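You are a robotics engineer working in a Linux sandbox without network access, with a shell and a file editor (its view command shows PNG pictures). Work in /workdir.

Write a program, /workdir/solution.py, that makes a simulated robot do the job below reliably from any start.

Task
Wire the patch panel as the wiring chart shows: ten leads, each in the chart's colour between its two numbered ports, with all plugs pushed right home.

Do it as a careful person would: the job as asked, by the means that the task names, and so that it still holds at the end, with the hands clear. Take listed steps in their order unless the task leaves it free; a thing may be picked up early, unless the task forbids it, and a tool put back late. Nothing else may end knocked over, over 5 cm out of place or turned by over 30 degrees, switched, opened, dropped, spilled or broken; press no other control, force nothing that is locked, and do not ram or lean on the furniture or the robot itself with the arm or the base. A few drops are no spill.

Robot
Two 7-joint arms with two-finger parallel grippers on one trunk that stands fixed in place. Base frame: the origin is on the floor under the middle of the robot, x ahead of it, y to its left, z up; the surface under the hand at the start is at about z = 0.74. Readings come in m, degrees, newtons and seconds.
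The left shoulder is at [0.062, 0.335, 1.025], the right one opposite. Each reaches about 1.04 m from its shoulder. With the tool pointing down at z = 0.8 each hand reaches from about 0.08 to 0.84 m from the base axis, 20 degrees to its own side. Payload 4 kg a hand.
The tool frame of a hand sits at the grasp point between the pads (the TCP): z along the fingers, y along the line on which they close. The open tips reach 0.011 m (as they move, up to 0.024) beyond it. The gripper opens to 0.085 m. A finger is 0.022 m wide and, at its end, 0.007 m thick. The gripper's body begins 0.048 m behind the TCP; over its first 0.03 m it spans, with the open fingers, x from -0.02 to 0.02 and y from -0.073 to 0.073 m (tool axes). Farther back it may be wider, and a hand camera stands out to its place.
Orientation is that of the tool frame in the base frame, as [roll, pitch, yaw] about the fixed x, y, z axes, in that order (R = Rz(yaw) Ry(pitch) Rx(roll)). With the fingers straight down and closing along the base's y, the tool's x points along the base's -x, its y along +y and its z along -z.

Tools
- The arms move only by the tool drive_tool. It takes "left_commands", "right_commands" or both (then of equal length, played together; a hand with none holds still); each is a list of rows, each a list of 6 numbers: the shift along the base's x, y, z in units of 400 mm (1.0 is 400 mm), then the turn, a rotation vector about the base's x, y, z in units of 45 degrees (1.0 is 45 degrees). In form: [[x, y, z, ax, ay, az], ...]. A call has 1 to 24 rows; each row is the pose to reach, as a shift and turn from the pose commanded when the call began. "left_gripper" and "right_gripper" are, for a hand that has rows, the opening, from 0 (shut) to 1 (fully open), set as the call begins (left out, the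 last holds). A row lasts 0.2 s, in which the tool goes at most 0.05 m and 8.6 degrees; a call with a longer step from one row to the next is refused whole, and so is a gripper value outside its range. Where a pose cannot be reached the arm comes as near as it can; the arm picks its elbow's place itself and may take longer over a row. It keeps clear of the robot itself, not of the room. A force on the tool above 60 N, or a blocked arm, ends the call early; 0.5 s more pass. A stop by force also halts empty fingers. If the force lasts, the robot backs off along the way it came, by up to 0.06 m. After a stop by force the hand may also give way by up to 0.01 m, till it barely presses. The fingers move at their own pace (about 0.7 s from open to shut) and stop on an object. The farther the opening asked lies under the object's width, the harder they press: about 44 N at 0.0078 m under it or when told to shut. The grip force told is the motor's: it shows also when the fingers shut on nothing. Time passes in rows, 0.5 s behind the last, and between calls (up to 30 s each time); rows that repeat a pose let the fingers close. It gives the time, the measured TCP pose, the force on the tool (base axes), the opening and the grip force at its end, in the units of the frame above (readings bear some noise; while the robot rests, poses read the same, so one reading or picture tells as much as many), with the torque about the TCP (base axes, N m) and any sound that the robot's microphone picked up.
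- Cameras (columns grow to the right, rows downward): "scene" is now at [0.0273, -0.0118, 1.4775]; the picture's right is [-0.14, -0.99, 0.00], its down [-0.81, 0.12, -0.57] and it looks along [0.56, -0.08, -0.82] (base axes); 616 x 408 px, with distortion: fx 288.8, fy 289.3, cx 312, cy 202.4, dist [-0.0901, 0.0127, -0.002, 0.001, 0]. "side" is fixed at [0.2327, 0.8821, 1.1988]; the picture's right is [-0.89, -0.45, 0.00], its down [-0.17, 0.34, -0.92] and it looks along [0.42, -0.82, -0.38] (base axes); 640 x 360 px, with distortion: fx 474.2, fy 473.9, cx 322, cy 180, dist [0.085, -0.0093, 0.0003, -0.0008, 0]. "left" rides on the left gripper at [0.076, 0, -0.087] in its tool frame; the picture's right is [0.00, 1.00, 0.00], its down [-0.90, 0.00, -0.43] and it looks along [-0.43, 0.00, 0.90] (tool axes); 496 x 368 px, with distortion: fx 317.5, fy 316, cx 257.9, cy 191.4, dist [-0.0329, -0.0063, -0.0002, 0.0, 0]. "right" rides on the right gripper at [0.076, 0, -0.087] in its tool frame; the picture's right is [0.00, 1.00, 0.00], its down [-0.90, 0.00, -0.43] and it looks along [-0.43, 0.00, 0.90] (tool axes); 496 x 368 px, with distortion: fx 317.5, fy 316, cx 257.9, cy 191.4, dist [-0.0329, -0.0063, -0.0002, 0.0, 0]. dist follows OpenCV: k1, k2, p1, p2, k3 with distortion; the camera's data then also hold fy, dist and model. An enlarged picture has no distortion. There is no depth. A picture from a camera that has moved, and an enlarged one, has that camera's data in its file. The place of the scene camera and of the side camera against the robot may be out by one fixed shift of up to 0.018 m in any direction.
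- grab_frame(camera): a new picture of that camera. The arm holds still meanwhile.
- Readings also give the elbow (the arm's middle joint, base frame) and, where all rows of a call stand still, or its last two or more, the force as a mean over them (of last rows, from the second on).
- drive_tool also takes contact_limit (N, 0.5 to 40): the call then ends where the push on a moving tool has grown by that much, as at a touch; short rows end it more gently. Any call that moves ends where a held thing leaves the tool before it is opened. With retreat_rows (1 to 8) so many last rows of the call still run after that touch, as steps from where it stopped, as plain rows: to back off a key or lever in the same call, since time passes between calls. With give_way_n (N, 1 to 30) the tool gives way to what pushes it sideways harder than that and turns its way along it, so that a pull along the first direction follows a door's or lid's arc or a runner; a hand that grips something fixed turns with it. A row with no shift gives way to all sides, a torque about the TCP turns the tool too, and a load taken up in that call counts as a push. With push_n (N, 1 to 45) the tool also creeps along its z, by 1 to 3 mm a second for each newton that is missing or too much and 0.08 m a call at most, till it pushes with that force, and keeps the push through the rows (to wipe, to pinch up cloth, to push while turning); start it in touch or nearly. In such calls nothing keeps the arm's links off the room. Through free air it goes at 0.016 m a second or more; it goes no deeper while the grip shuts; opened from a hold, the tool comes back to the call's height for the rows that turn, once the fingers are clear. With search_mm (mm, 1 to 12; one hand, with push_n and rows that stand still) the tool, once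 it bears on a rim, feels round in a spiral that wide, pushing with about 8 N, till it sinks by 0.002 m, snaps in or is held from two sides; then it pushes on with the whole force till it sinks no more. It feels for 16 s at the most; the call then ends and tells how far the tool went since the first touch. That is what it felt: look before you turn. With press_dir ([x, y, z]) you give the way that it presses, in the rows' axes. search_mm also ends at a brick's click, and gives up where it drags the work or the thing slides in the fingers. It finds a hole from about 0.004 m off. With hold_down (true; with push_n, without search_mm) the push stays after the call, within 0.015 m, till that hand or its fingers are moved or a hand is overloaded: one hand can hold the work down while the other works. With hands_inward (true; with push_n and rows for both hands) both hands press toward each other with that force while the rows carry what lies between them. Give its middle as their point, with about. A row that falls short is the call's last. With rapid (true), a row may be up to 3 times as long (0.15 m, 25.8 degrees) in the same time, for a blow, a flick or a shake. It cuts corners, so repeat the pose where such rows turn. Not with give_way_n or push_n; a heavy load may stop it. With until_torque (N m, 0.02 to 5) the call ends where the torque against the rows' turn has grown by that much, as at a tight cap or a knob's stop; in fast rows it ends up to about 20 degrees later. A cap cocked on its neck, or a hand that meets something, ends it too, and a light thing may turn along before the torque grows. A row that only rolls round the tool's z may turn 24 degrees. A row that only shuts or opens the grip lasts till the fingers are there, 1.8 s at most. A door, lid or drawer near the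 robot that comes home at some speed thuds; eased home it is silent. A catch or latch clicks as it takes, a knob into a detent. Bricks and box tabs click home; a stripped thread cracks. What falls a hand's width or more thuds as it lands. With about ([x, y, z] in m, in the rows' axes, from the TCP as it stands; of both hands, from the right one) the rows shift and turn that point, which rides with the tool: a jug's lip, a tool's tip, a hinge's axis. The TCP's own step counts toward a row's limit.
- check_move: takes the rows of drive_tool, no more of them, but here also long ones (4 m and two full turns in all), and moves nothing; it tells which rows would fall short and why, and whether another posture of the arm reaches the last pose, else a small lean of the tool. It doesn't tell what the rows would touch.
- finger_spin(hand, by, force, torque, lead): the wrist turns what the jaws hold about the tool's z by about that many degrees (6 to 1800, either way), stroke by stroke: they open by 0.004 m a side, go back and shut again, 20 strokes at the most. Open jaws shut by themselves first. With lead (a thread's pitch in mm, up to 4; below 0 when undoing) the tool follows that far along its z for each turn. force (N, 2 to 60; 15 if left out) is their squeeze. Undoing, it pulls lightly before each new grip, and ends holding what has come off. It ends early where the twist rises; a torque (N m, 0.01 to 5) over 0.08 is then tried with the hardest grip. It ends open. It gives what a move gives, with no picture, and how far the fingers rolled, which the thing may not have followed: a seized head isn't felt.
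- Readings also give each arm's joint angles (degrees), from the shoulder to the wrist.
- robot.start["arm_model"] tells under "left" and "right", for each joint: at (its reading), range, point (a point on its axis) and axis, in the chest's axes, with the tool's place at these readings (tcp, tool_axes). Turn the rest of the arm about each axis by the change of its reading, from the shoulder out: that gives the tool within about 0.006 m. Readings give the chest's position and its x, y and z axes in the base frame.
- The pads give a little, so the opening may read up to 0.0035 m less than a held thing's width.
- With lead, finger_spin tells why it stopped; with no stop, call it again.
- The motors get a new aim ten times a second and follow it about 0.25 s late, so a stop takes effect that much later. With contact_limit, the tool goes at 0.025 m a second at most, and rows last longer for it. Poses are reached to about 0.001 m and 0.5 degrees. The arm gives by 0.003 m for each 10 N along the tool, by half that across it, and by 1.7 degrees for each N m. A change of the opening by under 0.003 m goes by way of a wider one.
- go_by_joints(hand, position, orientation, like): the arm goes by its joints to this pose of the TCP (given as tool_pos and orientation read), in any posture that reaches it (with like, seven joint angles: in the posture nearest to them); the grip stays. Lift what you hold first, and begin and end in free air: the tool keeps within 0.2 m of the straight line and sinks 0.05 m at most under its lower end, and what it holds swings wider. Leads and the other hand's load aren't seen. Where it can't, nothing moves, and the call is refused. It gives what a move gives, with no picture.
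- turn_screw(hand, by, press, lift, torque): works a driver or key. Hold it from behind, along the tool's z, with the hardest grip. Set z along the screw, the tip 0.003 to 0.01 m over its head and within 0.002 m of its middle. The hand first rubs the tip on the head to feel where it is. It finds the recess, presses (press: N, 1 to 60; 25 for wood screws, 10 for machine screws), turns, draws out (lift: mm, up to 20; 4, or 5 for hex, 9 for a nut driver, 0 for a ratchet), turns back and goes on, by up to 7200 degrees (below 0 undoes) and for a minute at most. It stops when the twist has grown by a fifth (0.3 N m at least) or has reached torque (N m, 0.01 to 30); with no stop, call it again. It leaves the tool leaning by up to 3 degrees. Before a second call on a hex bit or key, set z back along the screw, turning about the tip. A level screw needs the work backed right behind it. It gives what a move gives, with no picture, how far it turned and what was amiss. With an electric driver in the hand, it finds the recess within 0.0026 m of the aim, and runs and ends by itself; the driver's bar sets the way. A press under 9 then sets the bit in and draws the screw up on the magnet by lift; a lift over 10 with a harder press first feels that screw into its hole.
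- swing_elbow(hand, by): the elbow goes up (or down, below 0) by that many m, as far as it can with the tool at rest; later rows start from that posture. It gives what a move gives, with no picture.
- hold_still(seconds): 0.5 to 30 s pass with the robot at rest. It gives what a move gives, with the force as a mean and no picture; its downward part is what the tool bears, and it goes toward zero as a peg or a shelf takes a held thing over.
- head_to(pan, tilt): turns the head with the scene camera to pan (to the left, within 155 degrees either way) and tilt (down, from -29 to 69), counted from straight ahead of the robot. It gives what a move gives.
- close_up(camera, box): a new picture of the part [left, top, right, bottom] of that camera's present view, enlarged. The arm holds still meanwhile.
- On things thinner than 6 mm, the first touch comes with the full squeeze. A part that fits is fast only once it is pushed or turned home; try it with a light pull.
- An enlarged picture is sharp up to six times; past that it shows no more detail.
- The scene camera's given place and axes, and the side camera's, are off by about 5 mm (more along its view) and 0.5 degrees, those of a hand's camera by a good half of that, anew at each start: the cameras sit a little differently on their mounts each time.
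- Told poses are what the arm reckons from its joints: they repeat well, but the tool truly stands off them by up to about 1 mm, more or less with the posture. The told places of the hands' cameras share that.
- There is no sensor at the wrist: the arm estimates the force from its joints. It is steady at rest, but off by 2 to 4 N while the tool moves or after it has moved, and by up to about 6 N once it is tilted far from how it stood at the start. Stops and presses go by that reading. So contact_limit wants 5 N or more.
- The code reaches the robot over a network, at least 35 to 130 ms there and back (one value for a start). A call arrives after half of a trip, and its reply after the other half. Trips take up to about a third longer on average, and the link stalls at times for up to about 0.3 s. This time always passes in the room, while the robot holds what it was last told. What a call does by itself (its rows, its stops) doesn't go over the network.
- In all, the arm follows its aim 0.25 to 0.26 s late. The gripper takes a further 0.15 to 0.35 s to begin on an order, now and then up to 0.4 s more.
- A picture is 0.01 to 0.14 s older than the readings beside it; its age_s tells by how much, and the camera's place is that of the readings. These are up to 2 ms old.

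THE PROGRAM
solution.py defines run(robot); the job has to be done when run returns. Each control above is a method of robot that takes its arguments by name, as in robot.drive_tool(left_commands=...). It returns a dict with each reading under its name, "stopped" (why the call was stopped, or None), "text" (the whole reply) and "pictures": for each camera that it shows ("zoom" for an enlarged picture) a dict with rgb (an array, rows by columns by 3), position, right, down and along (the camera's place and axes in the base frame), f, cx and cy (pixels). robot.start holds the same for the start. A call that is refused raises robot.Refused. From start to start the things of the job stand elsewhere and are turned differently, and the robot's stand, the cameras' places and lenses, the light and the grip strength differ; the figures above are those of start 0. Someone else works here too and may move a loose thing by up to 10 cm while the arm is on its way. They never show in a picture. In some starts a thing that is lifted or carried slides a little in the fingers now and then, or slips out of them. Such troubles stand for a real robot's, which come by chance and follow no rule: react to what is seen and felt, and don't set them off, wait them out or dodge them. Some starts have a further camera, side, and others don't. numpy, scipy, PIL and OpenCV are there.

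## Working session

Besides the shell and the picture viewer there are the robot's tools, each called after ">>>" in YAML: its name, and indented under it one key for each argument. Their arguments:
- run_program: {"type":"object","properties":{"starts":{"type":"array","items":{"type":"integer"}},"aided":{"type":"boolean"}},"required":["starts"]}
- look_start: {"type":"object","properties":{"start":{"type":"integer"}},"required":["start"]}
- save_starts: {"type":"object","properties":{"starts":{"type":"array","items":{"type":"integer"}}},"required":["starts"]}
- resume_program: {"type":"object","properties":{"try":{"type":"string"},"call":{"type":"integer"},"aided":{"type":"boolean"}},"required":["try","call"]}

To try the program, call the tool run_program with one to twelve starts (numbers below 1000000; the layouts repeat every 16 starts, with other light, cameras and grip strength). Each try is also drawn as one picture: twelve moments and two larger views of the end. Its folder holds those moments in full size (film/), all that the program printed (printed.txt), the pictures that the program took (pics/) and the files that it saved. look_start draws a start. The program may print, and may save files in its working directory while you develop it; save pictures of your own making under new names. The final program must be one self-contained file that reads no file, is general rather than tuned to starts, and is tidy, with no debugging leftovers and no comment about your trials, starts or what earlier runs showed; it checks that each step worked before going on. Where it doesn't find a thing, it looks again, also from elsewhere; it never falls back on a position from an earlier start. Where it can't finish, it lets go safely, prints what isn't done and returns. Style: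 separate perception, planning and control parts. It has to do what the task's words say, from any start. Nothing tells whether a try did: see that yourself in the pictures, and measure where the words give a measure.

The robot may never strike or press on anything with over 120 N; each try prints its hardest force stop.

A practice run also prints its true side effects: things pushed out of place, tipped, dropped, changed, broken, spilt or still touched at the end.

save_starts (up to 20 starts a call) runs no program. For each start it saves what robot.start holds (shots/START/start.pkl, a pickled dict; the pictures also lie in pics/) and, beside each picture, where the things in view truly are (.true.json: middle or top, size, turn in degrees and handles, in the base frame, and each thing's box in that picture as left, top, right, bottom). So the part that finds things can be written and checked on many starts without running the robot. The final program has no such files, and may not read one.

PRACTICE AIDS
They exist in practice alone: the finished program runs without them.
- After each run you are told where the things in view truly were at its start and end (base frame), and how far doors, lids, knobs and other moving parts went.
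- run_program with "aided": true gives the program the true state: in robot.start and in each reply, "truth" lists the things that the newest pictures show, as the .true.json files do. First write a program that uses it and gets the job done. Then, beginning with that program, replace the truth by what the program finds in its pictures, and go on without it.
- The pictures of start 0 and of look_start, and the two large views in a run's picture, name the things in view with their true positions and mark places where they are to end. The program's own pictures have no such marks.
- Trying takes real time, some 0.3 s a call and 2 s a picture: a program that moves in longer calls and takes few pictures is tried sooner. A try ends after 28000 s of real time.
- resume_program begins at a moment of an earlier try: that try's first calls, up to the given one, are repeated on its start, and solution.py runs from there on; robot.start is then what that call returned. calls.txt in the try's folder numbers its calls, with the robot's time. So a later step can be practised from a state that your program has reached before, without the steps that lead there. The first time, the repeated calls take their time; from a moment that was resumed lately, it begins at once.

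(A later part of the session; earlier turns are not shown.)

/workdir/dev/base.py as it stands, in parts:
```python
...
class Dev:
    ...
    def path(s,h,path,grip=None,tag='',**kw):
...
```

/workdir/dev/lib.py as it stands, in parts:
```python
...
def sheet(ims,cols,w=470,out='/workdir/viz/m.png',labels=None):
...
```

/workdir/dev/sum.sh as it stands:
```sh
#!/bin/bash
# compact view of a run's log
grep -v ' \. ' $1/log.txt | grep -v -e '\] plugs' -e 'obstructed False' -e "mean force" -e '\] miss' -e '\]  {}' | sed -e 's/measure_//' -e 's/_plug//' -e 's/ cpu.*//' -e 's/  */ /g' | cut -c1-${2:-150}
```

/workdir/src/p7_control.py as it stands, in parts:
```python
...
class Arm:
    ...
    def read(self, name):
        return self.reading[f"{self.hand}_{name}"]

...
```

>>> run_program:
  starts: [117,119,121,125,127,126,122,123,113,114,115,118]

```text
start 117: the program ran to its end; ended at 1042 s after 623 calls; force stops 0; side effects: none; picture: runs/019_start117/film.png
truly, at the start (base frame, m): red patch lead middle [0.558, -0.136, 0.743]; red plug middle [0.704, -0.127, 0.746], turned -90.0 degrees; red plug middle [0.412, -0.128, 0.746], turned -90.0 degrees; blue patch lead middle [0.515, 0.48, 0.743]; blue plug middle [0.661, 0.47, 0.746], turned -91.0 degrees; blue plug middle [0.369, 0.474, 0.746], turned -91.0 degrees; yellow patch lead middle [0.571, -0.321, 0.743]; yellow plug middle [0.717, -0.323, 0.746], turned -94.0 degrees; yellow plug middle [0.426, -0.303, 0.746], turned -94.0 degrees; black patch lead middle [0.523, 0.383, 0.743]; black plug middle [0.669, 0.391, 0.746], turned -84.0 degrees; black plug middle [0.379, 0.358, 0.746], turned -83.0 degrees; green patch lead middle [0.595, -0.251, 0.743]; green plug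 middle [0.738, -0.281, 0.746], turned -104.0 degrees; green plug middle [0.454, -0.21, 0.746], turned -99.0 degrees; red patch lead middle [0.593, 0.569, 0.743]
truly, at the end (base frame, m): red patch lead middle [0.527, 0.124, 0.865]; red plug middle [0.483, 0.114, 0.797], turned -126.0 degrees; red plug middle [0.573, 0.082, 0.797], turned -20.0 degrees; blue patch lead middle [0.54, 0.075, 0.842]; blue plug middle [0.573, 0.018, 0.797], turned 125.0 degrees; blue plug middle [0.483, 0.05, 0.797], turned -30.0 degrees; yellow patch lead middle [0.54, 0.186, 0.843]; yellow plug middle [0.573, 0.242, 0.797], turned 69.0 degrees; yellow plug middle [0.483, 0.21, 0.797], turned -168.0 degrees; black patch lead middle [0.536, 0.139, 0.848]; black plug middle [0.483, 0.178, 0.797], turned 67.0 degrees; black plug middle [0.573, 0.178, 0.797], turned -164.0 degrees; green patch lead middle [0.533, 0.023, 0.853]; green plug middle [0.483, -0.014, 0.797], turned 126.0 degrees; green plug middle [0.573, -0.014, 0.797], turned -20.0 degrees; red patch lead middle [0.54, 0.254, 0.852]
All ten leads are wired and pushed home.
end 1042.0 calls 623 filled 20

start 119: the program ran to its end; ended at 985 s after 615 calls; force stops 0; side effects: none; picture: runs/019_start119/film.png
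truly, at the start (base frame, m): red patch lead middle [0.598, -0.215, 0.743]; red plug middle [0.744, -0.21, 0.746], turned -91.0 degrees; red plug middle [0.452, -0.203, 0.746], turned -91.0 degrees; blue patch lead middle [0.636, 0.389, 0.743]; blue plug middle [0.782, 0.374, 0.746], turned -92.0 degrees; blue plug middle [0.49, 0.388, 0.746], turned -92.0 degrees; yellow patch lead middle [0.541, -0.424, 0.743]; yellow plug middle [0.687, -0.431, 0.746], turned -96.0 degrees; yellow plug middle [0.397, -0.402, 0.746], turned -96.0 degrees; black patch lead middle [0.556, 0.278, 0.743]; black plug middle [0.702, 0.291, 0.746], turned -82.0 degrees; black plug middle [0.413, 0.249, 0.746], turned -82.0 degrees; green patch lead middle [0.621, -0.323, 0.743]; green plug middle [0.767, -0.317, 0.746], turned -91.0 degrees; green plug middle [0.475, -0.313, 0.746], turned -91.0 degrees; red patch lead middle [0.62, 0.491, 0.743]
truly, at the end (base frame, m): red patch lead middle [0.578, 0.025, 0.865]; red plug middle [0.533, 0.014, 0.797], turned -125.0 degrees; red plug middle [0.623, -0.018, 0.797], turned -17.0 degrees; blue patch lead middle [0.592, 0.122, 0.852]; blue plug middle [0.533, 0.142, 0.797], turned 60.0 degrees; blue plug middle [0.623, 0.174, 0.797], turned -165.0 degrees; yellow patch lead middle [0.586, 0.085, 0.842]; yellow plug middle [0.623, 0.142, 0.797], turned 66.0 degrees; yellow plug middle [0.533, 0.11, 0.797], turned 160.0 degrees; black patch lead middle [0.586, 0.039, 0.847]; black plug middle [0.533, 0.078, 0.797], turned 61.0 degrees; black plug middle [0.623, 0.078, 0.797], turned -161.0 degrees; green patch lead middle [0.583, -0.076, 0.852]; green plug middle [0.533, -0.114, 0.797], turned 117.0 degrees; green plug middle [0.623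, -0.114, 0.797], turned -12.0 degrees; red patch lead middle [0.59, 0.153, 0.853]
All ten leads are wired and pushed home.
end 985.2 calls 615 filled 20

start 121: the program ran to its end; ended at 996 s after 618 calls; force stops 0; side effects: none; picture: runs/019_start121/film.png
truly, at the start (base frame, m): red patch lead middle [0.601, -0.164, 0.743]; red plug middle [0.746, -0.175, 0.746], turned -98.0 degrees; red plug middle [0.457, -0.137, 0.746], turned -98.0 degrees; blue patch lead middle [0.558, 0.434, 0.743]; blue plug middle [0.704, 0.425, 0.746], turned -91.0 degrees; blue plug middle [0.412, 0.428, 0.746], turned -91.0 degrees; yellow patch lead middle [0.659, -0.376, 0.743]; yellow plug middle [0.805, -0.371, 0.746], turned -91.0 degrees; yellow plug middle [0.513, -0.365, 0.746], turned -91.0 degrees; black patch lead middle [0.629, 0.345, 0.743]; black plug middle [0.775, 0.341, 0.746], turned -88.0 degrees; black plug middle [0.483, 0.332, 0.746], turned -88.0 degrees; green patch lead middle [0.639, -0.296, 0.743]; green plug middle [0.784, -0.316, 0.746], turned -101.0 degrees; green plug middle [0.497, -0.26, 0.746], turned -101.0 degrees; red patch lead middle [0.635, 0.529, 0.743]
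truly, at the end (base frame, m): red patch lead middle [0.584, 0.083, 0.854]; red plug middle [0.533, 0.064, 0.797], turned 172.0 degrees; red plug middle [0.623, 0.032, 0.797], turned -17.0 degrees; blue patch lead middle [0.592, 0.024, 0.844]; blue plug middle [0.623, -0.032, 0.797], turned 119.0 degrees; blue plug middle [0.533, 0.0, 0.797], turned -37.0 degrees; yellow patch lead middle [0.588, 0.135, 0.846]; yellow plug middle [0.623, 0.192, 0.797], turned 73.0 degrees; yellow plug middle [0.533, 0.16, 0.797], turned 178.0 degrees; black patch lead middle [0.584, 0.088, 0.838]; black plug middle [0.533, 0.128, 0.797], turned 60.0 degrees; black plug middle [0.623, 0.128, 0.797], turned -165.0 degrees; green patch lead middle [0.583, -0.026, 0.853]; green plug middle [0.533, -0.064, 0.797], turned 123.0 degrees; green plug middle [0.623, -0.064, 0.797], turned -19.0 degrees; red patch lead middle [0.59, 0.203, 0.853]
All ten leads are wired and pushed home.
end 995.6 calls 618 filled 20

start 125: the program ran to its end; ended at 1023 s after 615 calls; force stops 0; side effects: none; picture: runs/019_start125/film.png
truly, at the start (base frame, m): red patch lead middle [0.562, -0.126, 0.743]; red plug middle [0.708, -0.11, 0.746], turned -87.0 degrees; red plug middle [0.416, -0.124, 0.746], turned -87.0 degrees; blue patch lead middle [0.525, 0.478, 0.743]; blue plug middle [0.671, 0.469, 0.746], turned -90.0 degrees; blue plug middle [0.379, 0.47, 0.746], turned -90.0 degrees; yellow patch lead middle [0.508, -0.321, 0.743]; yellow plug middle [0.649, -0.284, 0.746], turned -78.0 degrees; yellow plug middle [0.364, -0.344, 0.746], turned -78.0 degrees; black patch lead middle [0.487, 0.38, 0.743]; black plug middle [0.633, 0.386, 0.746], turned -84.0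 degrees; black plug middle [0.343, 0.357, 0.746], turned -84.0 degrees; green patch lead middle [0.5, -0.212, 0.743]; green plug middle [0.646, -0.199, 0.746], turned -88.0 degrees; green plug middle [0.354, -0.209, 0.746], turned -88.0 degrees; red patch lead middle [0.607, 0.545, 0.743]
truly, at the end (base frame, m): red patch lead middle [0.526, 0.122, 0.867]; red plug middle [0.483, 0.114, 0.797], turned -123.0 degrees; red plug middle [0.573, 0.082, 0.797], turned -19.0 degrees; blue patch lead middle [0.538, 0.075, 0.84]; blue plug middle [0.573, 0.018, 0.797], turned 118.0 degrees; blue plug middle [0.483, 0.05, 0.797], turned -24.0 degrees; yellow patch lead middle [0.536, -0.007, 0.848]; yellow plug middle [0.483, -0.046, 0.797], turned 128.0 degrees; yellow plug middle [0.573, -0.046, 0.797], turned -19.0 degrees; black patch lead middle [0.537, 0.139, 0.846]; black plug middle [0.483, 0.178, 0.797], turned 65.0 degrees; black plug middle [0.573, 0.178, 0.797], turned -162.0 degrees; green patch lead middle [0.533, 0.024, 0.852]; green plug middle [0.483, -0.014, 0.797], turned 120.0 degrees; green plug middle [0.573, -0.014, 0.797], turned -17.0 degrees; red patch lead middle [0.54, 0.254, 0.853]
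All ten leads are wired and pushed home.
end 1023.0 calls 615 filled 20

start 127: the program ran to its end; ended at 993 s after 615 calls; force stops 0; side effects: none; picture: runs/019_start127/film.png
truly, at the start (base frame, m): red patch lead middle [0.566, -0.08, 0.743]; red plug middle [0.712, -0.076, 0.746], turned -92.0 degrees; red plug middle [0.421, -0.066, 0.746], turned -92.0 degrees; blue patch lead middle [0.655, 0.513, 0.743]; blue plug middle [0.799, 0.488, 0.746], turned -97.0 degrees; blue plug middle [0.509, 0.522, 0.746], turned -97.0 degrees; yellow patch lead middle [0.535, -0.293, 0.743]; yellow plug middle [0.677, -0.328, 0.746], turned -107.0 degrees; yellow plug middle [0.398, -0.243, 0.746], turned -107.0 degrees; black patch lead middle [0.655, 0.455, 0.743]; black plug middle [0.8, 0.441, 0.746], turned -95.0 degrees; black plug middle [0.509, 0.46, 0.746], turned -102.0 degrees; green patch lead middle [0.662, -0.145, 0.744]; green plug middle [0.802, -0.099, 0.746], turned -79.0 degrees; green plug middle [0.528, -0.204, 0.749], turned -58.0 degrees; red patch lead middle [0.653, 0.605, 0.743]
truly, at the end (base frame, m): red patch lead middle [0.585, 0.183, 0.854]; red plug middle [0.533, 0.164, 0.797], turned 172.0 degrees; red plug middle [0.623, 0.132, 0.797], turned -22.0 degrees; blue patch lead middle [0.593, 0.123, 0.843]; blue plug middle [0.623, 0.068, 0.797], turned 125.0 degrees; blue plug middle [0.533, 0.1, 0.797], turned -48.0 degrees; yellow patch lead middle [0.589, 0.235, 0.841]; yellow plug middle [0.623, 0.292, 0.797], turned 75.0 degrees; yellow plug middle [0.533, 0.26, 0.797], turned -141.0 degrees; black patch lead middle [0.584, 0.188, 0.839]; black plug middle [0.533, 0.228, 0.797], turned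 53.0 degrees; black plug middle [0.623, 0.228, 0.797], turned -167.0 degrees; green patch lead middle [0.582, 0.067, 0.859]; green plug middle [0.533, 0.036, 0.797], turned -23.0 degrees; green plug middle [0.623, 0.036, 0.797], turned 142.0 degrees; red patch lead middle [0.591, 0.303, 0.851]
All ten leads are wired and pushed home.
end 992.6 calls 615 filled 20

start 126: the program ran to its end; ended at 2560 s after 1456 calls; force stops 0; side effects: pp yellow1 lead a on the floor; pp yellow1 lead b on the floor; picture: runs/019_start126/film.png
truly, at the start (base frame, m): red patch lead middle [0.537, -0.079, 0.743]; red plug middle [0.683, -0.072, 0.746], turned -91.0 degrees; red plug middle [0.391, -0.069, 0.746], turned -91.0 degrees; blue patch lead middle [0.641, 0.504, 0.743]; blue plug middle [0.786, 0.482, 0.746], turned -95.0 degrees; blue plug middle [0.495, 0.51, 0.746], turned -95.0 degrees; yellow patch lead middle [0.557, -0.282, 0.743]; yellow plug middle [0.699, -0.25, 0.746], turned -81.0 degrees; yellow plug middle [0.411, -0.298, 0.746], turned -81.0 degrees; black patch lead middle [0.605, 0.405, 0.744]; black plug middle [0.751, 0.407, 0.746], turned -86.0 degrees; black plug middle [0.46, 0.385, 0.746], turned -85.0 degrees; green patch lead middle [0.577, -0.17, 0.743]; green plug middle [0.724, -0.167, 0.746], turned -92.0 degrees; green plug middle [0.432, -0.157, 0.746], turned -92.0 degrees; red patch lead middle [0.623, 0.65, 0.743]
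truly, at the end (base frame, m): red patch lead middle [0.586, 0.155, 0.847]; red plug middle [0.533, 0.132, 0.797], turned 122.0 degrees; red plug middle [0.623, 0.1, 0.797], turned -21.0 degrees; blue patch lead middle [0.586, 0.094, 0.84]; blue plug middle [0.623, 0.036, 0.797], turned 129.0 degrees; blue plug middle [0.533, 0.068, 0.797], turned -57.0 degrees; yellow patch lead middle [0.294, 0.194, 0.008]; yellow plug middle [0.371, 0.1, 0.006], turned -84.0 degrees; yellow plug middle [0.229, 0.29, 0.006], turned 97.0 degrees; black patch lead middle [0.585, 0.188, 0.84]; black plug middle [0.533, 0.228, 0.797], turned 62.0 degrees; black plug middle [0.623, 0.228, 0.797], turned -161.0 degrees; green patch lead middle [0.574, 0.046, 0.843]; green plug middle [0.533, 0.004, 0.797], turned 124.0 degrees; green plug middle [0.623, 0.004, 0.797], turned -19.0 degrees; red patch lead middle [0.589, 0.304, 0.853]
yellow lead, TESTER 12 to FIXTURE 12: the plug did not stay in TESTER 12
yellow lead, TESTER 12 to FIXTURE 12: the plug did not stay in TESTER 12
yellow lead, TESTER 12 to FIXTURE 12: the plug did not stay in TESTER 12
yellow lead, TESTER 12 to FIXTURE 12: the plug did not stay in TESTER 12
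yellow lead, TESTER 12 to FIXTURE 12: the plug did not stay in TESTER 12
yellow lead, TESTER 12 to FIXTURE 12: the plug did not stay in TESTER 12
yellow lead, TESTER 12 to FIXTURE 12: the right arm found no way
yellow lead, TESTER 12 to FIXTURE 12: the plug did not stay in FIXTURE 12
yellow lead, TESTER 12 to FIXTURE 12: the plug did not stay in FIXTURE 12
yellow lead, TESTER 12 to FIXTURE 12: the free plug cannot be taken where it lies, so the lead is laid anew
yellow lead, TESTER 12 to FIXTURE 12: the plug did not stay in TESTER 12
yellow lead, TESTER 12 to FIXTURE 12: the plug did not stay in TESTER 12
yellow lead, TESTER 3 to FIXTURE 4: the free plug cannot be taken where it lies, so the lead is laid anew
yellow lead, TESTER 3 to FIXTURE 4: the free plug cannot be taken where it lies, so the lead is laid anew
yellow lead, TESTER 3 to FIXTURE 4: the free plug cannot be taken where it lies, so the lead is laid anew
yellow lead, TESTER 3 to FIXTURE 4: the free plug cannot be taken where it lies, so the lead is laid anew
yellow lead, TESTER 3 to FIXTURE 4: the free plug cannot be taken where it lies, so the lead is laid anew
yellow lead, TESTER 3 to FIXTURE 4: the free plug cannot be taken where it lies, so the lead is laid anew
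yellow lead, TESTER 3 to FIXTURE 4: the free plug cannot be taken where it lies, so the lead is laid anew
yellow lead, TESTER 3 to FIXTURE 4: the free plug cannot be taken where it lies, so the lead is laid anew
yellow lead, TESTER 3 to FIXTURE 4: the free plug cannot be taken where it lies, so the lead is laid anew
yellow lead, TESTER 3 to FIXTURE 4: the free plug cannot be taken where it lies, so the lead is laid anew
yellow lead, TESTER 3 to FIXTURE 4: the free plug cannot be taken where it lies, so the lead is laid anew
Not done: yellow lead, TESTER 3 to FIXTURE 4.
Not done: yellow lead, TESTER 12 to FIXTURE 12.
end 2560.1 calls 1454 filled 17

start 122: the program ran to its end; ended at 1023 s after 627 calls; force stops 0; side effects: none; picture: runs/019_start122/film.png
truly, at the start (base frame, m): red patch lead middle [0.605, -0.109, 0.743]; red plug middle [0.751, -0.098, 0.746], turned -89.0 degrees; red plug middle [0.459, -0.102, 0.746], turned -89.0 degrees; blue patch lead middle [0.594, 0.473, 0.743]; blue plug middle [0.74, 0.46, 0.746], turned -92.0 degrees; blue plug middle [0.448, 0.47, 0.746], turned -92.0 degrees; yellow patch lead middle [0.606, -0.331, 0.743]; yellow plug middle [0.752, -0.341, 0.746], turned -97.0 degrees; yellow plug middle [0.462, -0.306, 0.746], turned -97.0 degrees; black patch lead middle [0.64, 0.379, 0.743]; black plug middle [0.786, 0.377, 0.746], turned -87.0 degrees; black plug middle [0.495, 0.364, 0.746], turned -87.0 degrees; green patch lead middle [0.638, -0.142, 0.743]; green plug middle [0.784, -0.134, 0.746], turned -90.0 degrees; green plug middle [0.492, -0.134, 0.746], turned -90.0 degrees; red patch lead middle [0.684, 0.596, 0.743]
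truly, at the end (base frame, m): red patch lead middle [0.631, 0.128, 0.862]; red plug middle [0.583, 0.114, 0.797], turned -161.0 degrees; red plug middle [0.673, 0.082, 0.797], turned -22.0 degrees; blue patch lead middle [0.643, 0.222, 0.85]; blue plug middle [0.583, 0.242, 0.797], turned 62.0 degrees; blue plug middle [0.673, 0.274, 0.797], turned -162.0 degrees; yellow patch lead middle [0.64, 0.185, 0.841]; yellow plug middle [0.673, 0.242, 0.797], turned 60.0 degrees; yellow plug middle [0.583, 0.21, 0.797], turned -155.0 degrees; black patch lead middle [0.635, 0.142, 0.822]; black plug middle [0.583, 0.178, 0.797], turned 59.0 degrees; black plug middle [0.673, 0.178, 0.797], turned -161.0 degrees; green patch lead middle [0.633, 0.025, 0.851]; green plug middle [0.583, -0.014, 0.797], turned 125.0 degrees; green plug middle [0.673, -0.014, 0.797], turned -18.0 degrees; red patch lead middle [0.642, 0.253, 0.851]
All ten leads are wired and pushed home.
end 1022.9 calls 627 filled 20

start 123: the program ran to its end; ended at 1018 s after 648 calls; force stops 0; side effects: none; picture: runs/019_start123/film.png
truly, at the start (base frame, m): red patch lead middle [0.443, -0.216, 0.743]; red plug middle [0.589, -0.227, 0.746], turned -98.0 degrees; red plug middle [0.3, -0.188, 0.746], turned -98.0 degrees; blue patch lead middle [0.494, 0.379, 0.743]; blue plug middle [0.64, 0.369, 0.746], turned -91.0 degrees; blue plug middle [0.348, 0.373, 0.746], turned -91.0 degrees; yellow patch lead middle [0.509, -0.446, 0.743]; yellow plug middle [0.651, -0.41, 0.746], turned -79.0 degrees; yellow plug middle [0.364, -0.466, 0.746], turned -79.0 degrees; black patch lead middle [0.554, 0.316, 0.743]; black plug middle [0.699, 0.333, 0.746], turned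 -80.0 degrees; black plug middle [0.411, 0.282, 0.746], turned -80.0 degrees; green patch lead middle [0.551, -0.323, 0.743]; green plug middle [0.697, -0.332, 0.746], turned -96.0 degrees; green plug middle [0.407, -0.297, 0.746], turned -97.0 degrees; red patch lead middle [0.477, 0.505, 0.743]
truly, at the end (base frame, m): red patch lead middle [0.485, 0.032, 0.855]; red plug middle [0.433, 0.014, 0.797], turned 170.0 degrees; red plug middle [0.523, -0.018, 0.797], turned -22.0 degrees; blue patch lead middle [0.492, 0.122, 0.85]; blue plug middle [0.433, 0.142, 0.797], turned 65.0 degrees; blue plug middle [0.523, 0.174, 0.797], turned -164.0 degrees; yellow patch lead middle [0.483, -0.104, 0.846]; yellow plug middle [0.433, -0.146, 0.797], turned 131.0 degrees; yellow plug middle [0.523, -0.146, 0.797], turned -19.0 degrees; black patch lead middle [0.484, 0.038, 0.836]; black plug middle [0.433, 0.078, 0.797], turned 65.0 degrees; black plug middle [0.523, 0.078, 0.797], turned -164.0 degrees; green patch lead middle [0.483, -0.076, 0.853]; green plug middle [0.433, -0.114, 0.797], turned 121.0 degrees; green plug middle [0.523, -0.114, 0.797], turned -17.0 degrees; red patch lead middle [0.492, 0.152, 0.85]
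All ten leads are wired and pushed home.
end 1018.0 calls 648 filled 20

start 113: the program ran to its end; ended at 997 s after 618 calls; force stops 0; side effects: none; picture: runs/019_start113/film.png
truly, at the start (base frame, m): red patch lead middle [0.553, -0.12, 0.743]; red plug middle [0.699, -0.122, 0.746], turned -94.0 degrees; red plug middle [0.408, -0.101, 0.746], turned -94.0 degrees; blue patch lead middle [0.622, 0.474, 0.743]; blue plug middle [0.767, 0.456, 0.746], turned -94.0 degrees; blue plug middle [0.476, 0.475, 0.746], turned -94.0 degrees; yellow patch lead middle [0.595, -0.334, 0.743]; yellow plug middle [0.74, -0.32, 0.746], turned -88.0 degrees; yellow plug middle [0.449, -0.332, 0.746], turned -88.0 degrees; black patch lead middle [0.557, 0.364, 0.743]; black plug middle [0.704, 0.36, 0.746], turned -88.0 degrees; black plug middle [0.412, 0.351, 0.746], turned -88.0 degrees; green patch lead middle [0.588, -0.223, 0.743]; green plug middle [0.734, -0.216, 0.746], turned -90.0 degrees; green plug middle [0.442, -0.215, 0.746], turned -90.0 degrees; red patch lead middle [0.659, 0.575, 0.743]
truly, at the end (base frame, m): red patch lead middle [0.579, 0.124, 0.866]; red plug middle [0.533, 0.114, 0.797], turned -125.0 degrees; red plug middle [0.623, 0.082, 0.797], turned -22.0 degrees; blue patch lead middle [0.579, 0.076, 0.841]; blue plug middle [0.623, 0.018, 0.797], turned 118.0 degrees; blue plug middle [0.533, 0.05, 0.797], turned 18.0 degrees; yellow patch lead middle [0.591, 0.185, 0.842]; yellow plug middle [0.623, 0.242, 0.797], turned 69.0 degrees; yellow plug middle [0.533, 0.21, 0.797], turned -148.0 degrees; black patch lead middle [0.584, 0.138, 0.834]; black plug middle [0.533, 0.178, 0.797], turned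 65.0 degrees; black plug middle [0.623, 0.178, 0.797], turned -158.0 degrees; green patch lead middle [0.583, 0.025, 0.851]; green plug middle [0.533, -0.014, 0.797], turned 124.0 degrees; green plug middle [0.623, -0.014, 0.797], turned -22.0 degrees; red patch lead middle [0.59, 0.253, 0.853]
All ten leads are wired and pushed home.
end 996.8 calls 618 filled 20

start 114: the program ran to its end; ended at 999 s after 622 calls; force stops 0; side effects: none; picture: runs/019_start114/film.png
truly, at the start (base frame, m): red patch lead middle [0.535, -0.177, 0.743]; red plug middle [0.68, -0.162, 0.746], turned -92.0 degrees; red plug middle [0.39, -0.169, 0.746], turned -97.0 degrees; blue patch lead middle [0.541, 0.423, 0.743]; blue plug middle [0.687, 0.409, 0.746], turned -93.0 degrees; blue plug middle [0.395, 0.422, 0.746], turned -93.0 degrees; yellow patch lead middle [0.556, -0.341, 0.743]; yellow plug middle [0.702, -0.336, 0.746], turned -91.0 degrees; yellow plug middle [0.41, -0.33, 0.746], turned -91.0 degrees; black patch lead middle [0.605, 0.373, 0.743]; black plug middle [0.751, 0.374, 0.746], turned -89.0 degrees; black plug middle [0.461, 0.358, 0.746], turned -93.0 degrees; green patch lead middle [0.501, -0.266, 0.743]; green plug middle [0.647, -0.254, 0.746], turned -88.0 degrees; green plug middle [0.355, -0.262, 0.746], turned -88.0 degrees; red patch lead middle [0.554, 0.52, 0.743]
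truly, at the end (base frame, m): red patch lead middle [0.533, 0.084, 0.825]; red plug middle [0.483, 0.064, 0.797], turned 120.0 degrees; red plug middle [0.573, 0.032, 0.797], turned -18.0 degrees; blue patch lead middle [0.543, 0.172, 0.851]; blue plug middle [0.483, 0.192, 0.797], turned 57.0 degrees; blue plug middle [0.573, 0.224, 0.797], turned -158.0 degrees; yellow patch lead middle [0.534, -0.056, 0.848]; yellow plug middle [0.483, -0.096, 0.797], turned 120.0 degrees; yellow plug middle [0.573, -0.096, 0.797], turned -20.0 degrees; black patch lead middle [0.533, 0.088, 0.84]; black plug middle [0.483, 0.128, 0.797], turned 54.0 degrees; black plug middle [0.573, 0.128, 0.797], turned -164.0 degrees; green patch lead middle [0.534, -0.026, 0.852]; green plug middle [0.483, -0.064, 0.797], turned 118.0 degrees; green plug middle [0.573, -0.064, 0.797], turned -18.0 degrees; red patch lead middle [0.541, 0.204, 0.852]
All ten leads are wired and pushed home.
end 999.4 calls 622 filled 20

start 115: the program ran to its end; ended at 999 s after 635 calls; force stops 0; side effects: none; picture: runs/019_start115/film.png
truly, at the start (base frame, m): red patch lead middle [0.518, -0.152, 0.743]; red plug middle [0.662, -0.176, 0.746], turned -102.0 degrees; red plug middle [0.381, -0.104, 0.746], turned -109.0 degrees; blue patch lead middle [0.563, 0.426, 0.743]; blue plug middle [0.708, 0.409, 0.746], turned -93.0 degrees; blue plug middle [0.417, 0.426, 0.746], turned -93.0 degrees; yellow patch lead middle [0.554, -0.352, 0.743]; yellow plug middle [0.7, -0.355, 0.746], turned -94.0 degrees; yellow plug middle [0.409, -0.333, 0.746], turned -94.0 degrees; black patch lead middle [0.584, 0.348, 0.743]; black plug middle [0.729, 0.335, 0.746],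 turned -92.0 degrees; black plug middle [0.438, 0.34, 0.746], turned -87.0 degrees; green patch lead middle [0.605, -0.278, 0.743]; green plug middle [0.751, -0.264, 0.746], turned -88.0 degrees; green plug middle [0.459, -0.276, 0.746], turned -88.0 degrees; red patch lead middle [0.581, 0.549, 0.743]
truly, at the end (base frame, m): red patch lead middle [0.533, 0.079, 0.861]; red plug middle [0.483, 0.064, 0.797], turned -168.0 degrees; red plug middle [0.573, 0.032, 0.797], turned -23.0 degrees; blue patch lead middle [0.538, 0.025, 0.842]; blue plug middle [0.573, -0.032, 0.797], turned 116.0 degrees; blue plug middle [0.483, 0.0, 0.797], turned 0.0 degrees; yellow patch lead middle [0.54, 0.136, 0.842]; yellow plug middle [0.573, 0.192, 0.797], turned 73.0 degrees; yellow plug middle [0.483, 0.16, 0.797], turned -173.0 degrees; black patch lead middle [0.534, 0.091, 0.824]; black plug middle [0.483, 0.128, 0.797], turned 62.0 degrees; black plug middle [0.573, 0.128, 0.797], turned -166.0 degrees; green patch lead middle [0.533, -0.026, 0.852]; green plug middle [0.483, -0.064, 0.797], turned 119.0 degrees; green plug middle [0.573, -0.064, 0.797], turned -18.0 degrees; red patch lead middle [0.54, 0.202, 0.852]
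All ten leads are wired and pushed home.
end 998.6 calls 635 filled 20

start 118: the program ran to its end; ended at 2428 s after 1478 calls; force stops 0; side effects: none; picture: runs/019_start118/film.png
truly, at the start (base frame, m): red patch lead middle [0.579, -0.26, 0.743]; red plug middle [0.724, -0.273, 0.746], turned -98.0 degrees; red plug middle [0.436, -0.23, 0.746], turned -98.0 degrees; blue patch lead middle [0.557, 0.316, 0.743]; blue plug middle [0.703, 0.309, 0.746], turned -90.0 degrees; blue plug middle [0.411, 0.307, 0.746], turned -90.0 degrees; yellow patch lead middle [0.62, -0.474, 0.743]; yellow plug middle [0.764, -0.451, 0.746], turned -84.0 degrees; yellow plug middle [0.474, -0.481, 0.746], turned -84.0 degrees; black patch lead middle [0.572, 0.214, 0.743]; black plug middle [0.718, 0.22, 0.746], turned -85.0 degrees; black plug middle [0.428, 0.192, 0.746], turned -85.0 degrees; green patch lead middle [0.576, -0.36, 0.743]; green plug middle [0.722, -0.355, 0.746], turned -92.0 degrees; green plug middle [0.431, -0.347, 0.746], turned -92.0 degrees; red patch lead middle [0.574, 0.43, 0.743]
truly, at the end (base frame, m): red patch lead middle [0.555, -0.001, 0.809]; red plug middle [0.479, 0.104, 0.767], turned 35.0 degrees; red plug middle [0.623, -0.068, 0.801], turned 28.0 degrees; blue patch lead middle [0.588, -0.079, 0.834]; blue plug middle [0.623, -0.132, 0.797], turned 170.0 degrees; blue plug middle [0.533, -0.1, 0.797], turned -137.0 degrees; yellow patch lead middle [0.584, -0.156, 0.848]; yellow plug middle [0.533, -0.196, 0.797], turned 121.0 degrees; yellow plug middle [0.623, -0.196, 0.797], turned -19.0 degrees; black patch lead middle [0.586, -0.011, 0.846]; black plug middle [0.533, 0.028, 0.8], turned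 67.0 degrees; black plug middle [0.623, 0.028, 0.797], turned -158.0 degrees; green patch lead middle [0.583, -0.126, 0.852]; green plug middle [0.533, -0.164, 0.797], turned 121.0 degrees; green plug middle [0.623, -0.164, 0.797], turned -15.0 degrees; red patch lead middle [0.577, 0.118, 0.818]
red lead, TESTER 8 to FIXTURE 7: the fingers did not close on the plug alone
red lead, TESTER 8 to FIXTURE 7: the plug did not stay in TESTER 8
red lead, TESTER 8 to FIXTURE 7: the free plug cannot be taken where it lies, so the lead is laid anew
red lead, TESTER 8 to FIXTURE 7: the right arm was stopped (stopped in row 17 (right hand): the held thing left the tool)
red lead, TESTER 8 to FIXTURE 7: the right arm was stopped (stopped in row 12 (right hand): the held thing left the tool)
red lead, TESTER 8 to FIXTURE 7: the right arm was stopped (stopped in row 12 (right hand): the held thing left the tool)
red lead, TESTER 8 to FIXTURE 7: the right arm was stopped (stopped (right hand): the held thing left the tool)
red lead, TESTER 8 to FIXTURE 7: the right arm was stopped (stopped in row 12 (right hand): the held thing left the tool)
red lead, TESTER 8 to FIXTURE 7: the right arm was stopped (stopped in row 12 (right hand): the held thing left the tool)
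red lead, TESTER 8 to FIXTURE 7: the plug has slid too far in the fingers
red lead, TESTER 8 to FIXTURE 7: the pin did not find the socket
red lead, TESTER 8 to FIXTURE 7: the plug has slid too far in the fingers
black lead, TESTER 9 to FIXTURE 8: the free plug cannot be taken where it lies, so the lead is laid anew
black lead, TESTER 9 to FIXTURE 8: the free plug cannot be taken where it lies, so the lead is laid anew
black lead, TESTER 9 to FIXTURE 8: the free plug cannot be taken where it lies, so the lead is laid anew
black lead, TESTER 9 to FIXTURE 8: the fingers did not get down to the plug
black lead, TESTER 9 to FIXTURE 8: the fingers did not get down to the plug
black lead, TESTER 9 to FIXTURE 8: the free plug cannot be taken where it lies, so the lead is laid anew
black lead, TESTER 9 to FIXTURE 8: the fingers did not get down to the plug
black lead, TESTER 9 to FIXTURE 8: the fingers did not get down to the plug
black lead, TESTER 9 to FIXTURE 8: the free plug cannot be taken where it lies, so the lead is laid anew
black lead, TESTER 9 to FIXTURE 8: the fingers did not get down to the plug
black lead, TESTER 9 to FIXTURE 8: the fingers did not get down to the plug
yellow lead, TESTER 3 to FIXTURE 4: the plug would not go home in FIXTURE 4
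Not done: red lead, TESTER 8 to FIXTURE 7.
Not done: black lead, TESTER 9 to FIXTURE 8.
end 2428.4 calls 1478 filled 17
```

```bash
cd /workdir; dev/sum.sh runs/019_start126 | sed -n 1,110p
```

```text
[15 40s] calibrated left Panel(centre=array([0.5786, 0.1791, 0.7846]), yaw=np.float64(-0.2744300327213742)) [-0.0038 2.2265 -4.7559 -3.5722 5.5835 -1.
[26 68s] calibrated right Panel(centre=array([0.578 , 0.1484, 0.7853]), yaw=np.float64(0.09782380427600292)) [ 1.1705 -0.4708 7.1347 -0.3909 -4.2528 -
[29 79s] === WIRE left green lead, TESTER 7 to FIXTURE 6 checkpoint 29
[36 86s] lying green [0.4142 0.4752 0.7462] az -178 pitch -1 low 0.4 score 0.88 
[46 106s] held green score 2.93 dtip ax 0.3 n -1.8 y -0.3 rot -2.0 
[48 110s] entered 1 7 [ 0.1 0.6 -5.3]
[53 115s] seating_gap green -0.0 
[61 126s] lying green [0.4363 0.1971 0.753 ] az 153 pitch 29 low -1.3 score 0.88 
[68 137s] held green score 2.71 dtip ax 0.4 n -1.3 y -0.5 rot -0.9 
[70 141s] entered 0 6 [ 0.2 0.1 -5.7]
[75 146s] seating_gap green -0.5 
[77 147s] seating_gap green 0.2 
[78 149s] === WIRE right red lead, TESTER 8 to FIXTURE 7 checkpoint 78
[87 162s] lying red [ 0.3935 -0.0689 0.7464] az 179 pitch -1 low -0.1 score 0.88 
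[97 183s] held red score 2.94 dtip ax 0.4 n -0.2 y 0.3 rot 0.6 
[99 187s] entered 1 8 [ 0.4 -0.6 -5.5]
[104 192s] seating_gap red 0.6 
[112 204s] lying red [0.4392 0.067 0.7546] az -155 pitch 31 low -1.1 score 0.88 
[119 216s] held red score 2.61 dtip ax -0.2 n -0.4 y -0.1 rot -0.6 
[121 219s] entered 0 7 [-0.2 -0.2 -5.3]
[126 225s] seating_gap red 0.5 
[128 226s] seating_gap red 0.4 
[129 228s] === WIRE right black lead, TESTER 9 to FIXTURE 8 checkpoint 129
[136 240s] lying black [ 0.4456 -0.111 0.7469] az 179 pitch -1 low 0.4 score 0.82 
[146 263s] held black score 3.00 dtip ax -0.5 n 0.6 y 0.3 rot 0.0 
[149 270s] entered 1 9 [ 0.4 0.8 -13.4]
[154 276s] seating_gap black 0.7 
[161 284s] seating_gap black 0.8 
[169 296s] lying black [0.4359 0.0355 0.7546] az -155 pitch 30 low -0.7 score 0.86 
[176 308s] held black score 2.62 dtip ax -0.6 n -0.6 y 0.2 rot -2.2 
[178 311s] entered 0 8 [-0.2 -0.4 -5. ]
[183 316s] seating_gap black 1.4 
[190 324s] seating_gap black 1.7 
[192 326s] seating_gap black 0.6 
[193 328s] === WIRE right blue lead, TESTER 10 to FIXTURE 9 checkpoint 193
[207 353s] lying blue [0.4975 0.5093 0.7452] az 174 pitch -0 low -0.5 score 0.89 
[230 396s] lying blue [0.3831 0.0458 0.7467] az -99 pitch 0 low 0.3 score 0.87 
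[240 415s] held blue score 2.03 dtip ax -0.3 n 0.4 y -0.0 rot -0.0 
[242 419s] entered 1 10 [ 0.3 -0.3 -4.7]
[247 425s] seating_gap blue 0.4 
[255 437s] lying blue [0.4449 0.005 0.7605] az -135 pitch 45 low -0.7 score 0.86 
[262 447s] held blue score 2.54 dtip ax -0.5 n 0.1 y -0.0 rot -0.6 
[264 451s] entered 0 9 [-0.5 -0.3 -5.7]
[269 456s] seating_gap blue 0.7 
[271 458s] seating_gap blue 0.2 
[272 459s] === WIRE right green lead, TESTER 11 to FIXTURE 11 checkpoint 272
[279 472s] lying green [ 0.4338 -0.157 0.7469] az 176 pitch -1 low 0.3 score 0.87 
[289 493s] held green score 2.50 dtip ax -0.4 n 1.4 y -0.1 rot 1.1 
[291 497s] entered 1 11 [ 0.2 -0.6 -4.8]
[296 502s] seating_gap green 0.6 
[304 514s] lying green [ 0.4366 -0.0286 0.7544] az -156 pitch 30 low -0.8 score 0.88 
[311 525s] held green score 2.61 dtip ax -0.4 n -0.0 y 0.0 rot -1.1 
[313 528s] entered 0 11 [-0. -0.1 -5.1]
[318 533s] seating_gap green 0.5 
[320 535s] seating_gap green 0.4 
[321 536s] === WIRE right yellow lead, TESTER 12 to FIXTURE 12 checkpoint 321
[329 549s] lying yellow [ 0.4131 -0.2975 0.745 ] az -171 pitch -0 low -1.4 score 0.89 
[339 570s] held yellow score 2.90 dtip ax 0.2 n -2.6 y 0.0 rot -2.8 
[341 574s] entered 1 12 [-0.1 -0.4 -7. ]
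[346 579s] seating_gap yellow None 
[348 580s] seating_gap yellow None 
[348 580s] PRINT yellow lead, TESTER 12 to FIXTURE 12: the plug did not stay in TESTER 12
[358 597s] lying yellow [ 0.445 -0.0678 0.7477] az -155 pitch 6 low -0.0 score 0.87 
[368 618s] held yellow score 2.88 dtip ax 0.1 n -1.1 y 0.0 rot -0.8 
[370 621s] entered 1 12 [-0.1 -0.3 -7.1]
[375 627s] seating_gap yellow None 
[377 628s] seating_gap yellow None 
[377 628s] PRINT yellow lead, TESTER 12 to FIXTURE 12: the plug did not stay in TESTER 12
[389 648s] lying yellow [ 0.4028 -0.1935 0.7459] az 178 pitch -0 low -0.5 score 0.88 
[399 671s] held yellow score 2.85 dtip ax 0.1 n 0.2 y -0.1 rot 0.4 
[401 675s] entered 1 12 [-0.3 -0.4 -6.7]
[406 680s] seating_gap yellow None 
[408 682s] seating_gap yellow None 
[408 682s] PRINT yellow lead, TESTER 12 to FIXTURE 12: the plug did not stay in TESTER 12
[418 700s] lying yellow [ 0.41 -0.0825 0.7465] az -162 pitch -1 low -0.1 score 0.88 
[428 719s] held yellow score 2.88 dtip ax -0.0 n 0.3 y 0.3 rot 0.7 
[430 723s] entered 1 12 [ 0.2 0.5 -7. ]
[435 728s] seating_gap yellow None 
[437 730s] seating_gap yellow None 
[437 730s] PRINT yellow lead, TESTER 12 to FIXTURE 12: the plug did not stay in TESTER 12
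[447 751s] lying yellow [ 0.4521 -0.0522 0.7462] az -54 pitch -0 low -0.2 score 0.87 
[457 771s] held yellow score 2.87 dtip ax 0.4 n -0.6 y 0.2 rot 0.2 
[459 775s] entered 1 12 [ 0.3 0.4 -7.6]
[464 780s] seating_gap yellow None 
[466 782s] seating_gap yellow None 
[466 782s] PRINT yellow lead, TESTER 12 to FIXTURE 12: the plug did not stay in TESTER 12
[476 803s] lying yellow [ 0.5102 -0.1073 0.7462] az -56 pitch -0 low -0.2 score 0.87 
[486 824s] held yellow score 2.87 dtip ax 0.2 n -0.3 y 0.4 rot 0.2 
[488 828s] entered 1 12 [ 0.1 -0.5 -7.1]
[493 833s] seating_gap yellow None 
[495 834s] seating_gap yellow None 
[495 834s] PRINT yellow lead, TESTER 12 to FIXTURE 12: the plug did not stay in TESTER 12
[505 857s] lying yellow [ 0.5194 -0.0964 0.7461] az -27 pitch -0 low -0.3 score 0.88 
[525 897s] lying yellow [0.4587 0.1562 0.7463] az -134 pitch -1 low -0.2 score 0.87 
[540 920s] lying yellow [0.3973 0.0923 0.7462] az -123 pitch -1 low -0.3 score 0.88 
[541 922s] REFUSED go_by_joints it found no way there; nothing moved
[542 926s] REFUSED go_by_joints it found no way there; nothing moved
[542 926s] PRINT yellow lead, TESTER 12 to FIXTURE 12: the right arm found no way
[549 938s] lying yellow [ 0.4254 -0.0292 0.7471] az 121 pitch 6 low -0.7 score 0.86 
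[561 971s] held yellow score 2.87 dtip ax 0.0 n -1.1 y 0.0 rot -1.0 
[563 975s] entered 1 12 [-0.3 0.2 -7.5]
[568 980s] seating_gap yellow -0.7 
[578 996s] lying yellow [ 0.4904 -0.0924 0.7468] az 76 pitch 1 low 0.2 score 0.83 
[596 1031s] lying yellow [ 0.4357 -0.0792 0.7462] az 108 pitch 1 low -0.3 score 0.84 
[606 1055s] held yellow score 2.85 dtip ax -0.1 n 0.2 y 0.2 rot -0.3 
[608 1059s] entered 0 12 [ 0.7 0.1 -7.6]
[613 1064s] seating_gap yellow None 
[615 1065s] seating_gap yellow None 
[615 1065s] PRINT yellow lead, TESTER 12 to FIXTURE 12: the plug did not stay in FIXTURE 12
[626 1081s] lying yellow [ 0.5055 -0.0732 0.7459] az 62 pitch 1 low -0.7 score 0.85 
```

```bash
cd /workdir; dev/sum.sh runs/019_start118 | sed -n 1,75p
```

```text
[17 43s] calibrated left Panel(centre=array([ 0.5789, -0.0194, 0.7849]), yaw=np.float64(-0.07121257449198196)) [ 2.4868 0.1588 3.0873 -2.5926 5.2882 -
[28 71s] calibrated right Panel(centre=array([ 0.578 , -0.0198, 0.7853]), yaw=np.float64(0.10439010196497493)) [-2.1521 -1.1941 1.4601 1.4848 -5.1679 
[31 81s] === WIRE left green lead, TESTER 7 to FIXTURE 6 checkpoint 31
[37 87s] lying green [0.5016 0.2932 0.7467] az 173 pitch 0 low 0.7 score 0.87 
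[47 107s] held green score 2.80 dtip ax 0.3 n -0.6 y -0.7 rot -0.4 
[49 111s] entered 1 7 [ 0.1 0.1 -4.8]
[54 117s] seating_gap green 0.5 
[62 129s] lying green [ 0.4362 -0.0048 0.7537] az 156 pitch 30 low -1.2 score 0.87 
[69 140s] held green score 2.52 dtip ax 0.7 n -2.3 y -0.3 rot -1.2 
[72 146s] entered 0 6 [ -0.8 -0.2 -14.5]
[77 151s] seating_gap green 0.0 
[79 153s] seating_gap green 0.3 
[80 154s] === WIRE right red lead, TESTER 8 to FIXTURE 7 checkpoint 80
[89 168s] lying red [ 0.4376 -0.2305 0.7461] az 172 pitch -0 low -0.2 score 0.88 
[99 189s] held red score 2.90 dtip ax 0.3 n -0.0 y 0.5 rot 0.4 
[101 193s] entered 1 8 [ 0.6 -0.2 -5.6]
[106 198s] seating_gap red -0.4 
[114 210s] lying red [ 0.4327 -0.1132 0.7505] az -179 pitch 21 low -0.8 score 0.88 
[121 222s] held red score 2.51 dtip ax 0.4 n -1.1 y 0.1 rot -1.6 
[123 225s] entered 0 7 [ 0.1 -0.2 -5.3]
[128 230s] seating_gap red -0.3 
[130 232s] seating_gap red 12.8 
[132 235s] PRINT red lead, TESTER 8 to FIXTURE 7: the fingers did not close on the plug alone
[137 240s] seating_gap red None 
[139 241s] seating_gap red None 
[139 241s] PRINT red lead, TESTER 8 to FIXTURE 7: the plug did not stay in TESTER 8
[149 256s] PRINT red lead, TESTER 8 to FIXTURE 7: the free plug cannot be taken where it lies, so the lead is laid anew
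[152 269s] seating_gap red -0.4 
[157 280s] PRINT red lead, TESTER 8 to FIXTURE 7: the right arm was stopped (stopped in row 17 (right hand): the held thing left the tool)
[166 298s] lying red [ 0.3956 -0.1101 0.7467] az -139 pitch -1 low 0.2 score 0.89 
[171 309s] PRINT red lead, TESTER 8 to FIXTURE 7: the right arm was stopped (stopped in row 12 (right hand): the held thing left the tool)
[180 320s] lying red [ 0.394 -0.1196 0.7465] az -137 pitch -0 low 0.2 score 0.89 
[185 330s] PRINT red lead, TESTER 8 to FIXTURE 7: the right arm was stopped (stopped in row 12 (right hand): the held thing left the tool)
[194 341s] lying red [ 0.3862 -0.0661 0.7489] az -152 pitch 14 low -0.6 score 0.87 
[201 354s] PRINT red lead, TESTER 8 to FIXTURE 7: the right arm was stopped (stopped (right hand): the held thing left the tool)
[211 373s] lying red [0.4481 0.0372 0.752 ] az 113 pitch 19 low 1.6 score 0.86 
[218 393s] PRINT red lead, TESTER 8 to FIXTURE 7: the right arm was stopped (stopped in row 12 (right hand): the held thing left the tool)
[228 406s] lying red [0.4675 0.0979 0.7576] az 136 pitch 38 low -0.9 score 0.87 
[232 416s] PRINT red lead, TESTER 8 to FIXTURE 7: the right arm was stopped (stopped in row 12 (right hand): the held thing left the tool)
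[246 434s] lying red [0.4323 0.4065 0.7458] az -174 pitch -0 low -0.2 score 0.89 
[269 481s] lying red [ 0.4215 -0.1604 0.7474] az -86 pitch 0 low 1.1 score 0.88 
[279 499s] held red score 2.85 dtip ax 0.0 n 0.5 y -0.0 rot 0.4 
[286 509s] held red score 2.92 dtip ax -0.0 n -9.1 y 0.3 rot -11.4 
[293 519s] held red score 2.90 dtip ax 0.1 n -1.9 y 0.1 rot -3.1 
[293 519s] PRINT red lead, TESTER 8 to FIXTURE 7: the plug has slid too far in the fingers
[312 558s] lying red [ 0.4044 -0.1653 0.7499] az -64 pitch 20 low -0.9 score 0.88 
[322 578s] held red score 2.89 dtip ax 0.7 n -0.5 y 0.1 rot -0.6 
[330 601s] held red score 2.92 dtip ax 0.1 n -5.7 y 0.3 rot -7.4 
[337 612s] held red score 2.89 dtip ax 0.3 n -1.8 y -0.0 rot -2.0 
[342 621s] PRINT red lead, TESTER 8 to FIXTURE 7: the pin did not find the socket
[361 658s] lying red [ 0.416 -0.16 0.7475] az -103 pitch 8 low -0.7 score 0.88 
[371 676s] held red score 2.89 dtip ax 0.6 n -0.4 y 0.3 rot -0.1 
[379 700s] held red score 2.91 dtip ax 0.1 n -6.4 y 0.1 rot -8.5 
[386 710s] held red score 2.92 dtip ax 0.0 n -1.9 y 0.5 rot -2.8 
[386 710s] PRINT red lead, TESTER 8 to FIXTURE 7: the plug has slid too far in the fingers
[396 730s] === WIRE right black lead, TESTER 9 to FIXTURE 8 checkpoint 396
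[404 741s] lying black [ 0.4175 -0.3132 0.7446] az -180 pitch -0 low -1.7 score 0.85 
[414 762s] held black score 2.91 dtip ax 0.4 n -1.9 y 0.5 rot -1.0 
[416 766s] entered 1 9 [ 0.5 -1. -5.6]
[421 771s] seating_gap black 0.4 
[428 779s] seating_gap black 0.2 
[436 791s] lying black [ 0.4361 -0.1375 0.7537] az -152 pitch 29 low -1.2 score 0.80 
[436 791s] obstructed True
[451 809s] lying black [ 0.4407 -0.1512 0.7514] az -123 pitch 25 low -1.5 score 0.83 
[451 809s] obstructed True
[466 827s] lying black [ 0.4403 -0.1504 0.7514] az -122 pitch 24 low -1.2 score 0.81 
[466 827s] obstructed True
[475 839s] PRINT black lead, TESTER 9 to FIXTURE 8: the free plug cannot be taken where it lies, so the lead is laid anew
[479 848s] seating_gap black 0.1 
[489 869s] held black score 2.90 dtip ax 0.4 n -0.9 y 0.6 rot -0.4 
[491 873s] entered 1 9 [ 0. -0.7 -5.4]
[496 879s] seating_gap black 0.1 
[503 887s] seating_gap black 0.2 
[512 902s] lying black [ 0.4173 -0.1445 0.7498] az -145 pitch 21 low -1.4 score 0.71 
[512 902s] obstructed True
```

```bash
cd /workdir; ls runs/019_start126/pics | head -24; cat > /tmp/v.py <<'EOF'
exec(open('/workdir/dev/lib.py').read())
fs=sorted(glob.glob('/workdir/runs/019_start126/pics/*.png'))
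fs=[f for f in fs if 'left' in f or 'right' in f][:9]
sheet([cv2.imread(f) for f in fs],3,labels=[os.path.basename(f) for f in fs])
EOF
python3 /tmp/v.py
```

```text
000_left.json
000_left.png
000_right.json
000_right.png
000_scene.json
000_scene.png
000_side.json
000_side.png
008_scene.json
008_scene.png
009_zoom.json
009_zoom.png
013_left.json
013_left.png
017_left.json
017_left.png
019_left.json
019_left.png
028_right.json
028_right.png
032_right.json
032_right.png
034_right.json
034_right.png
```

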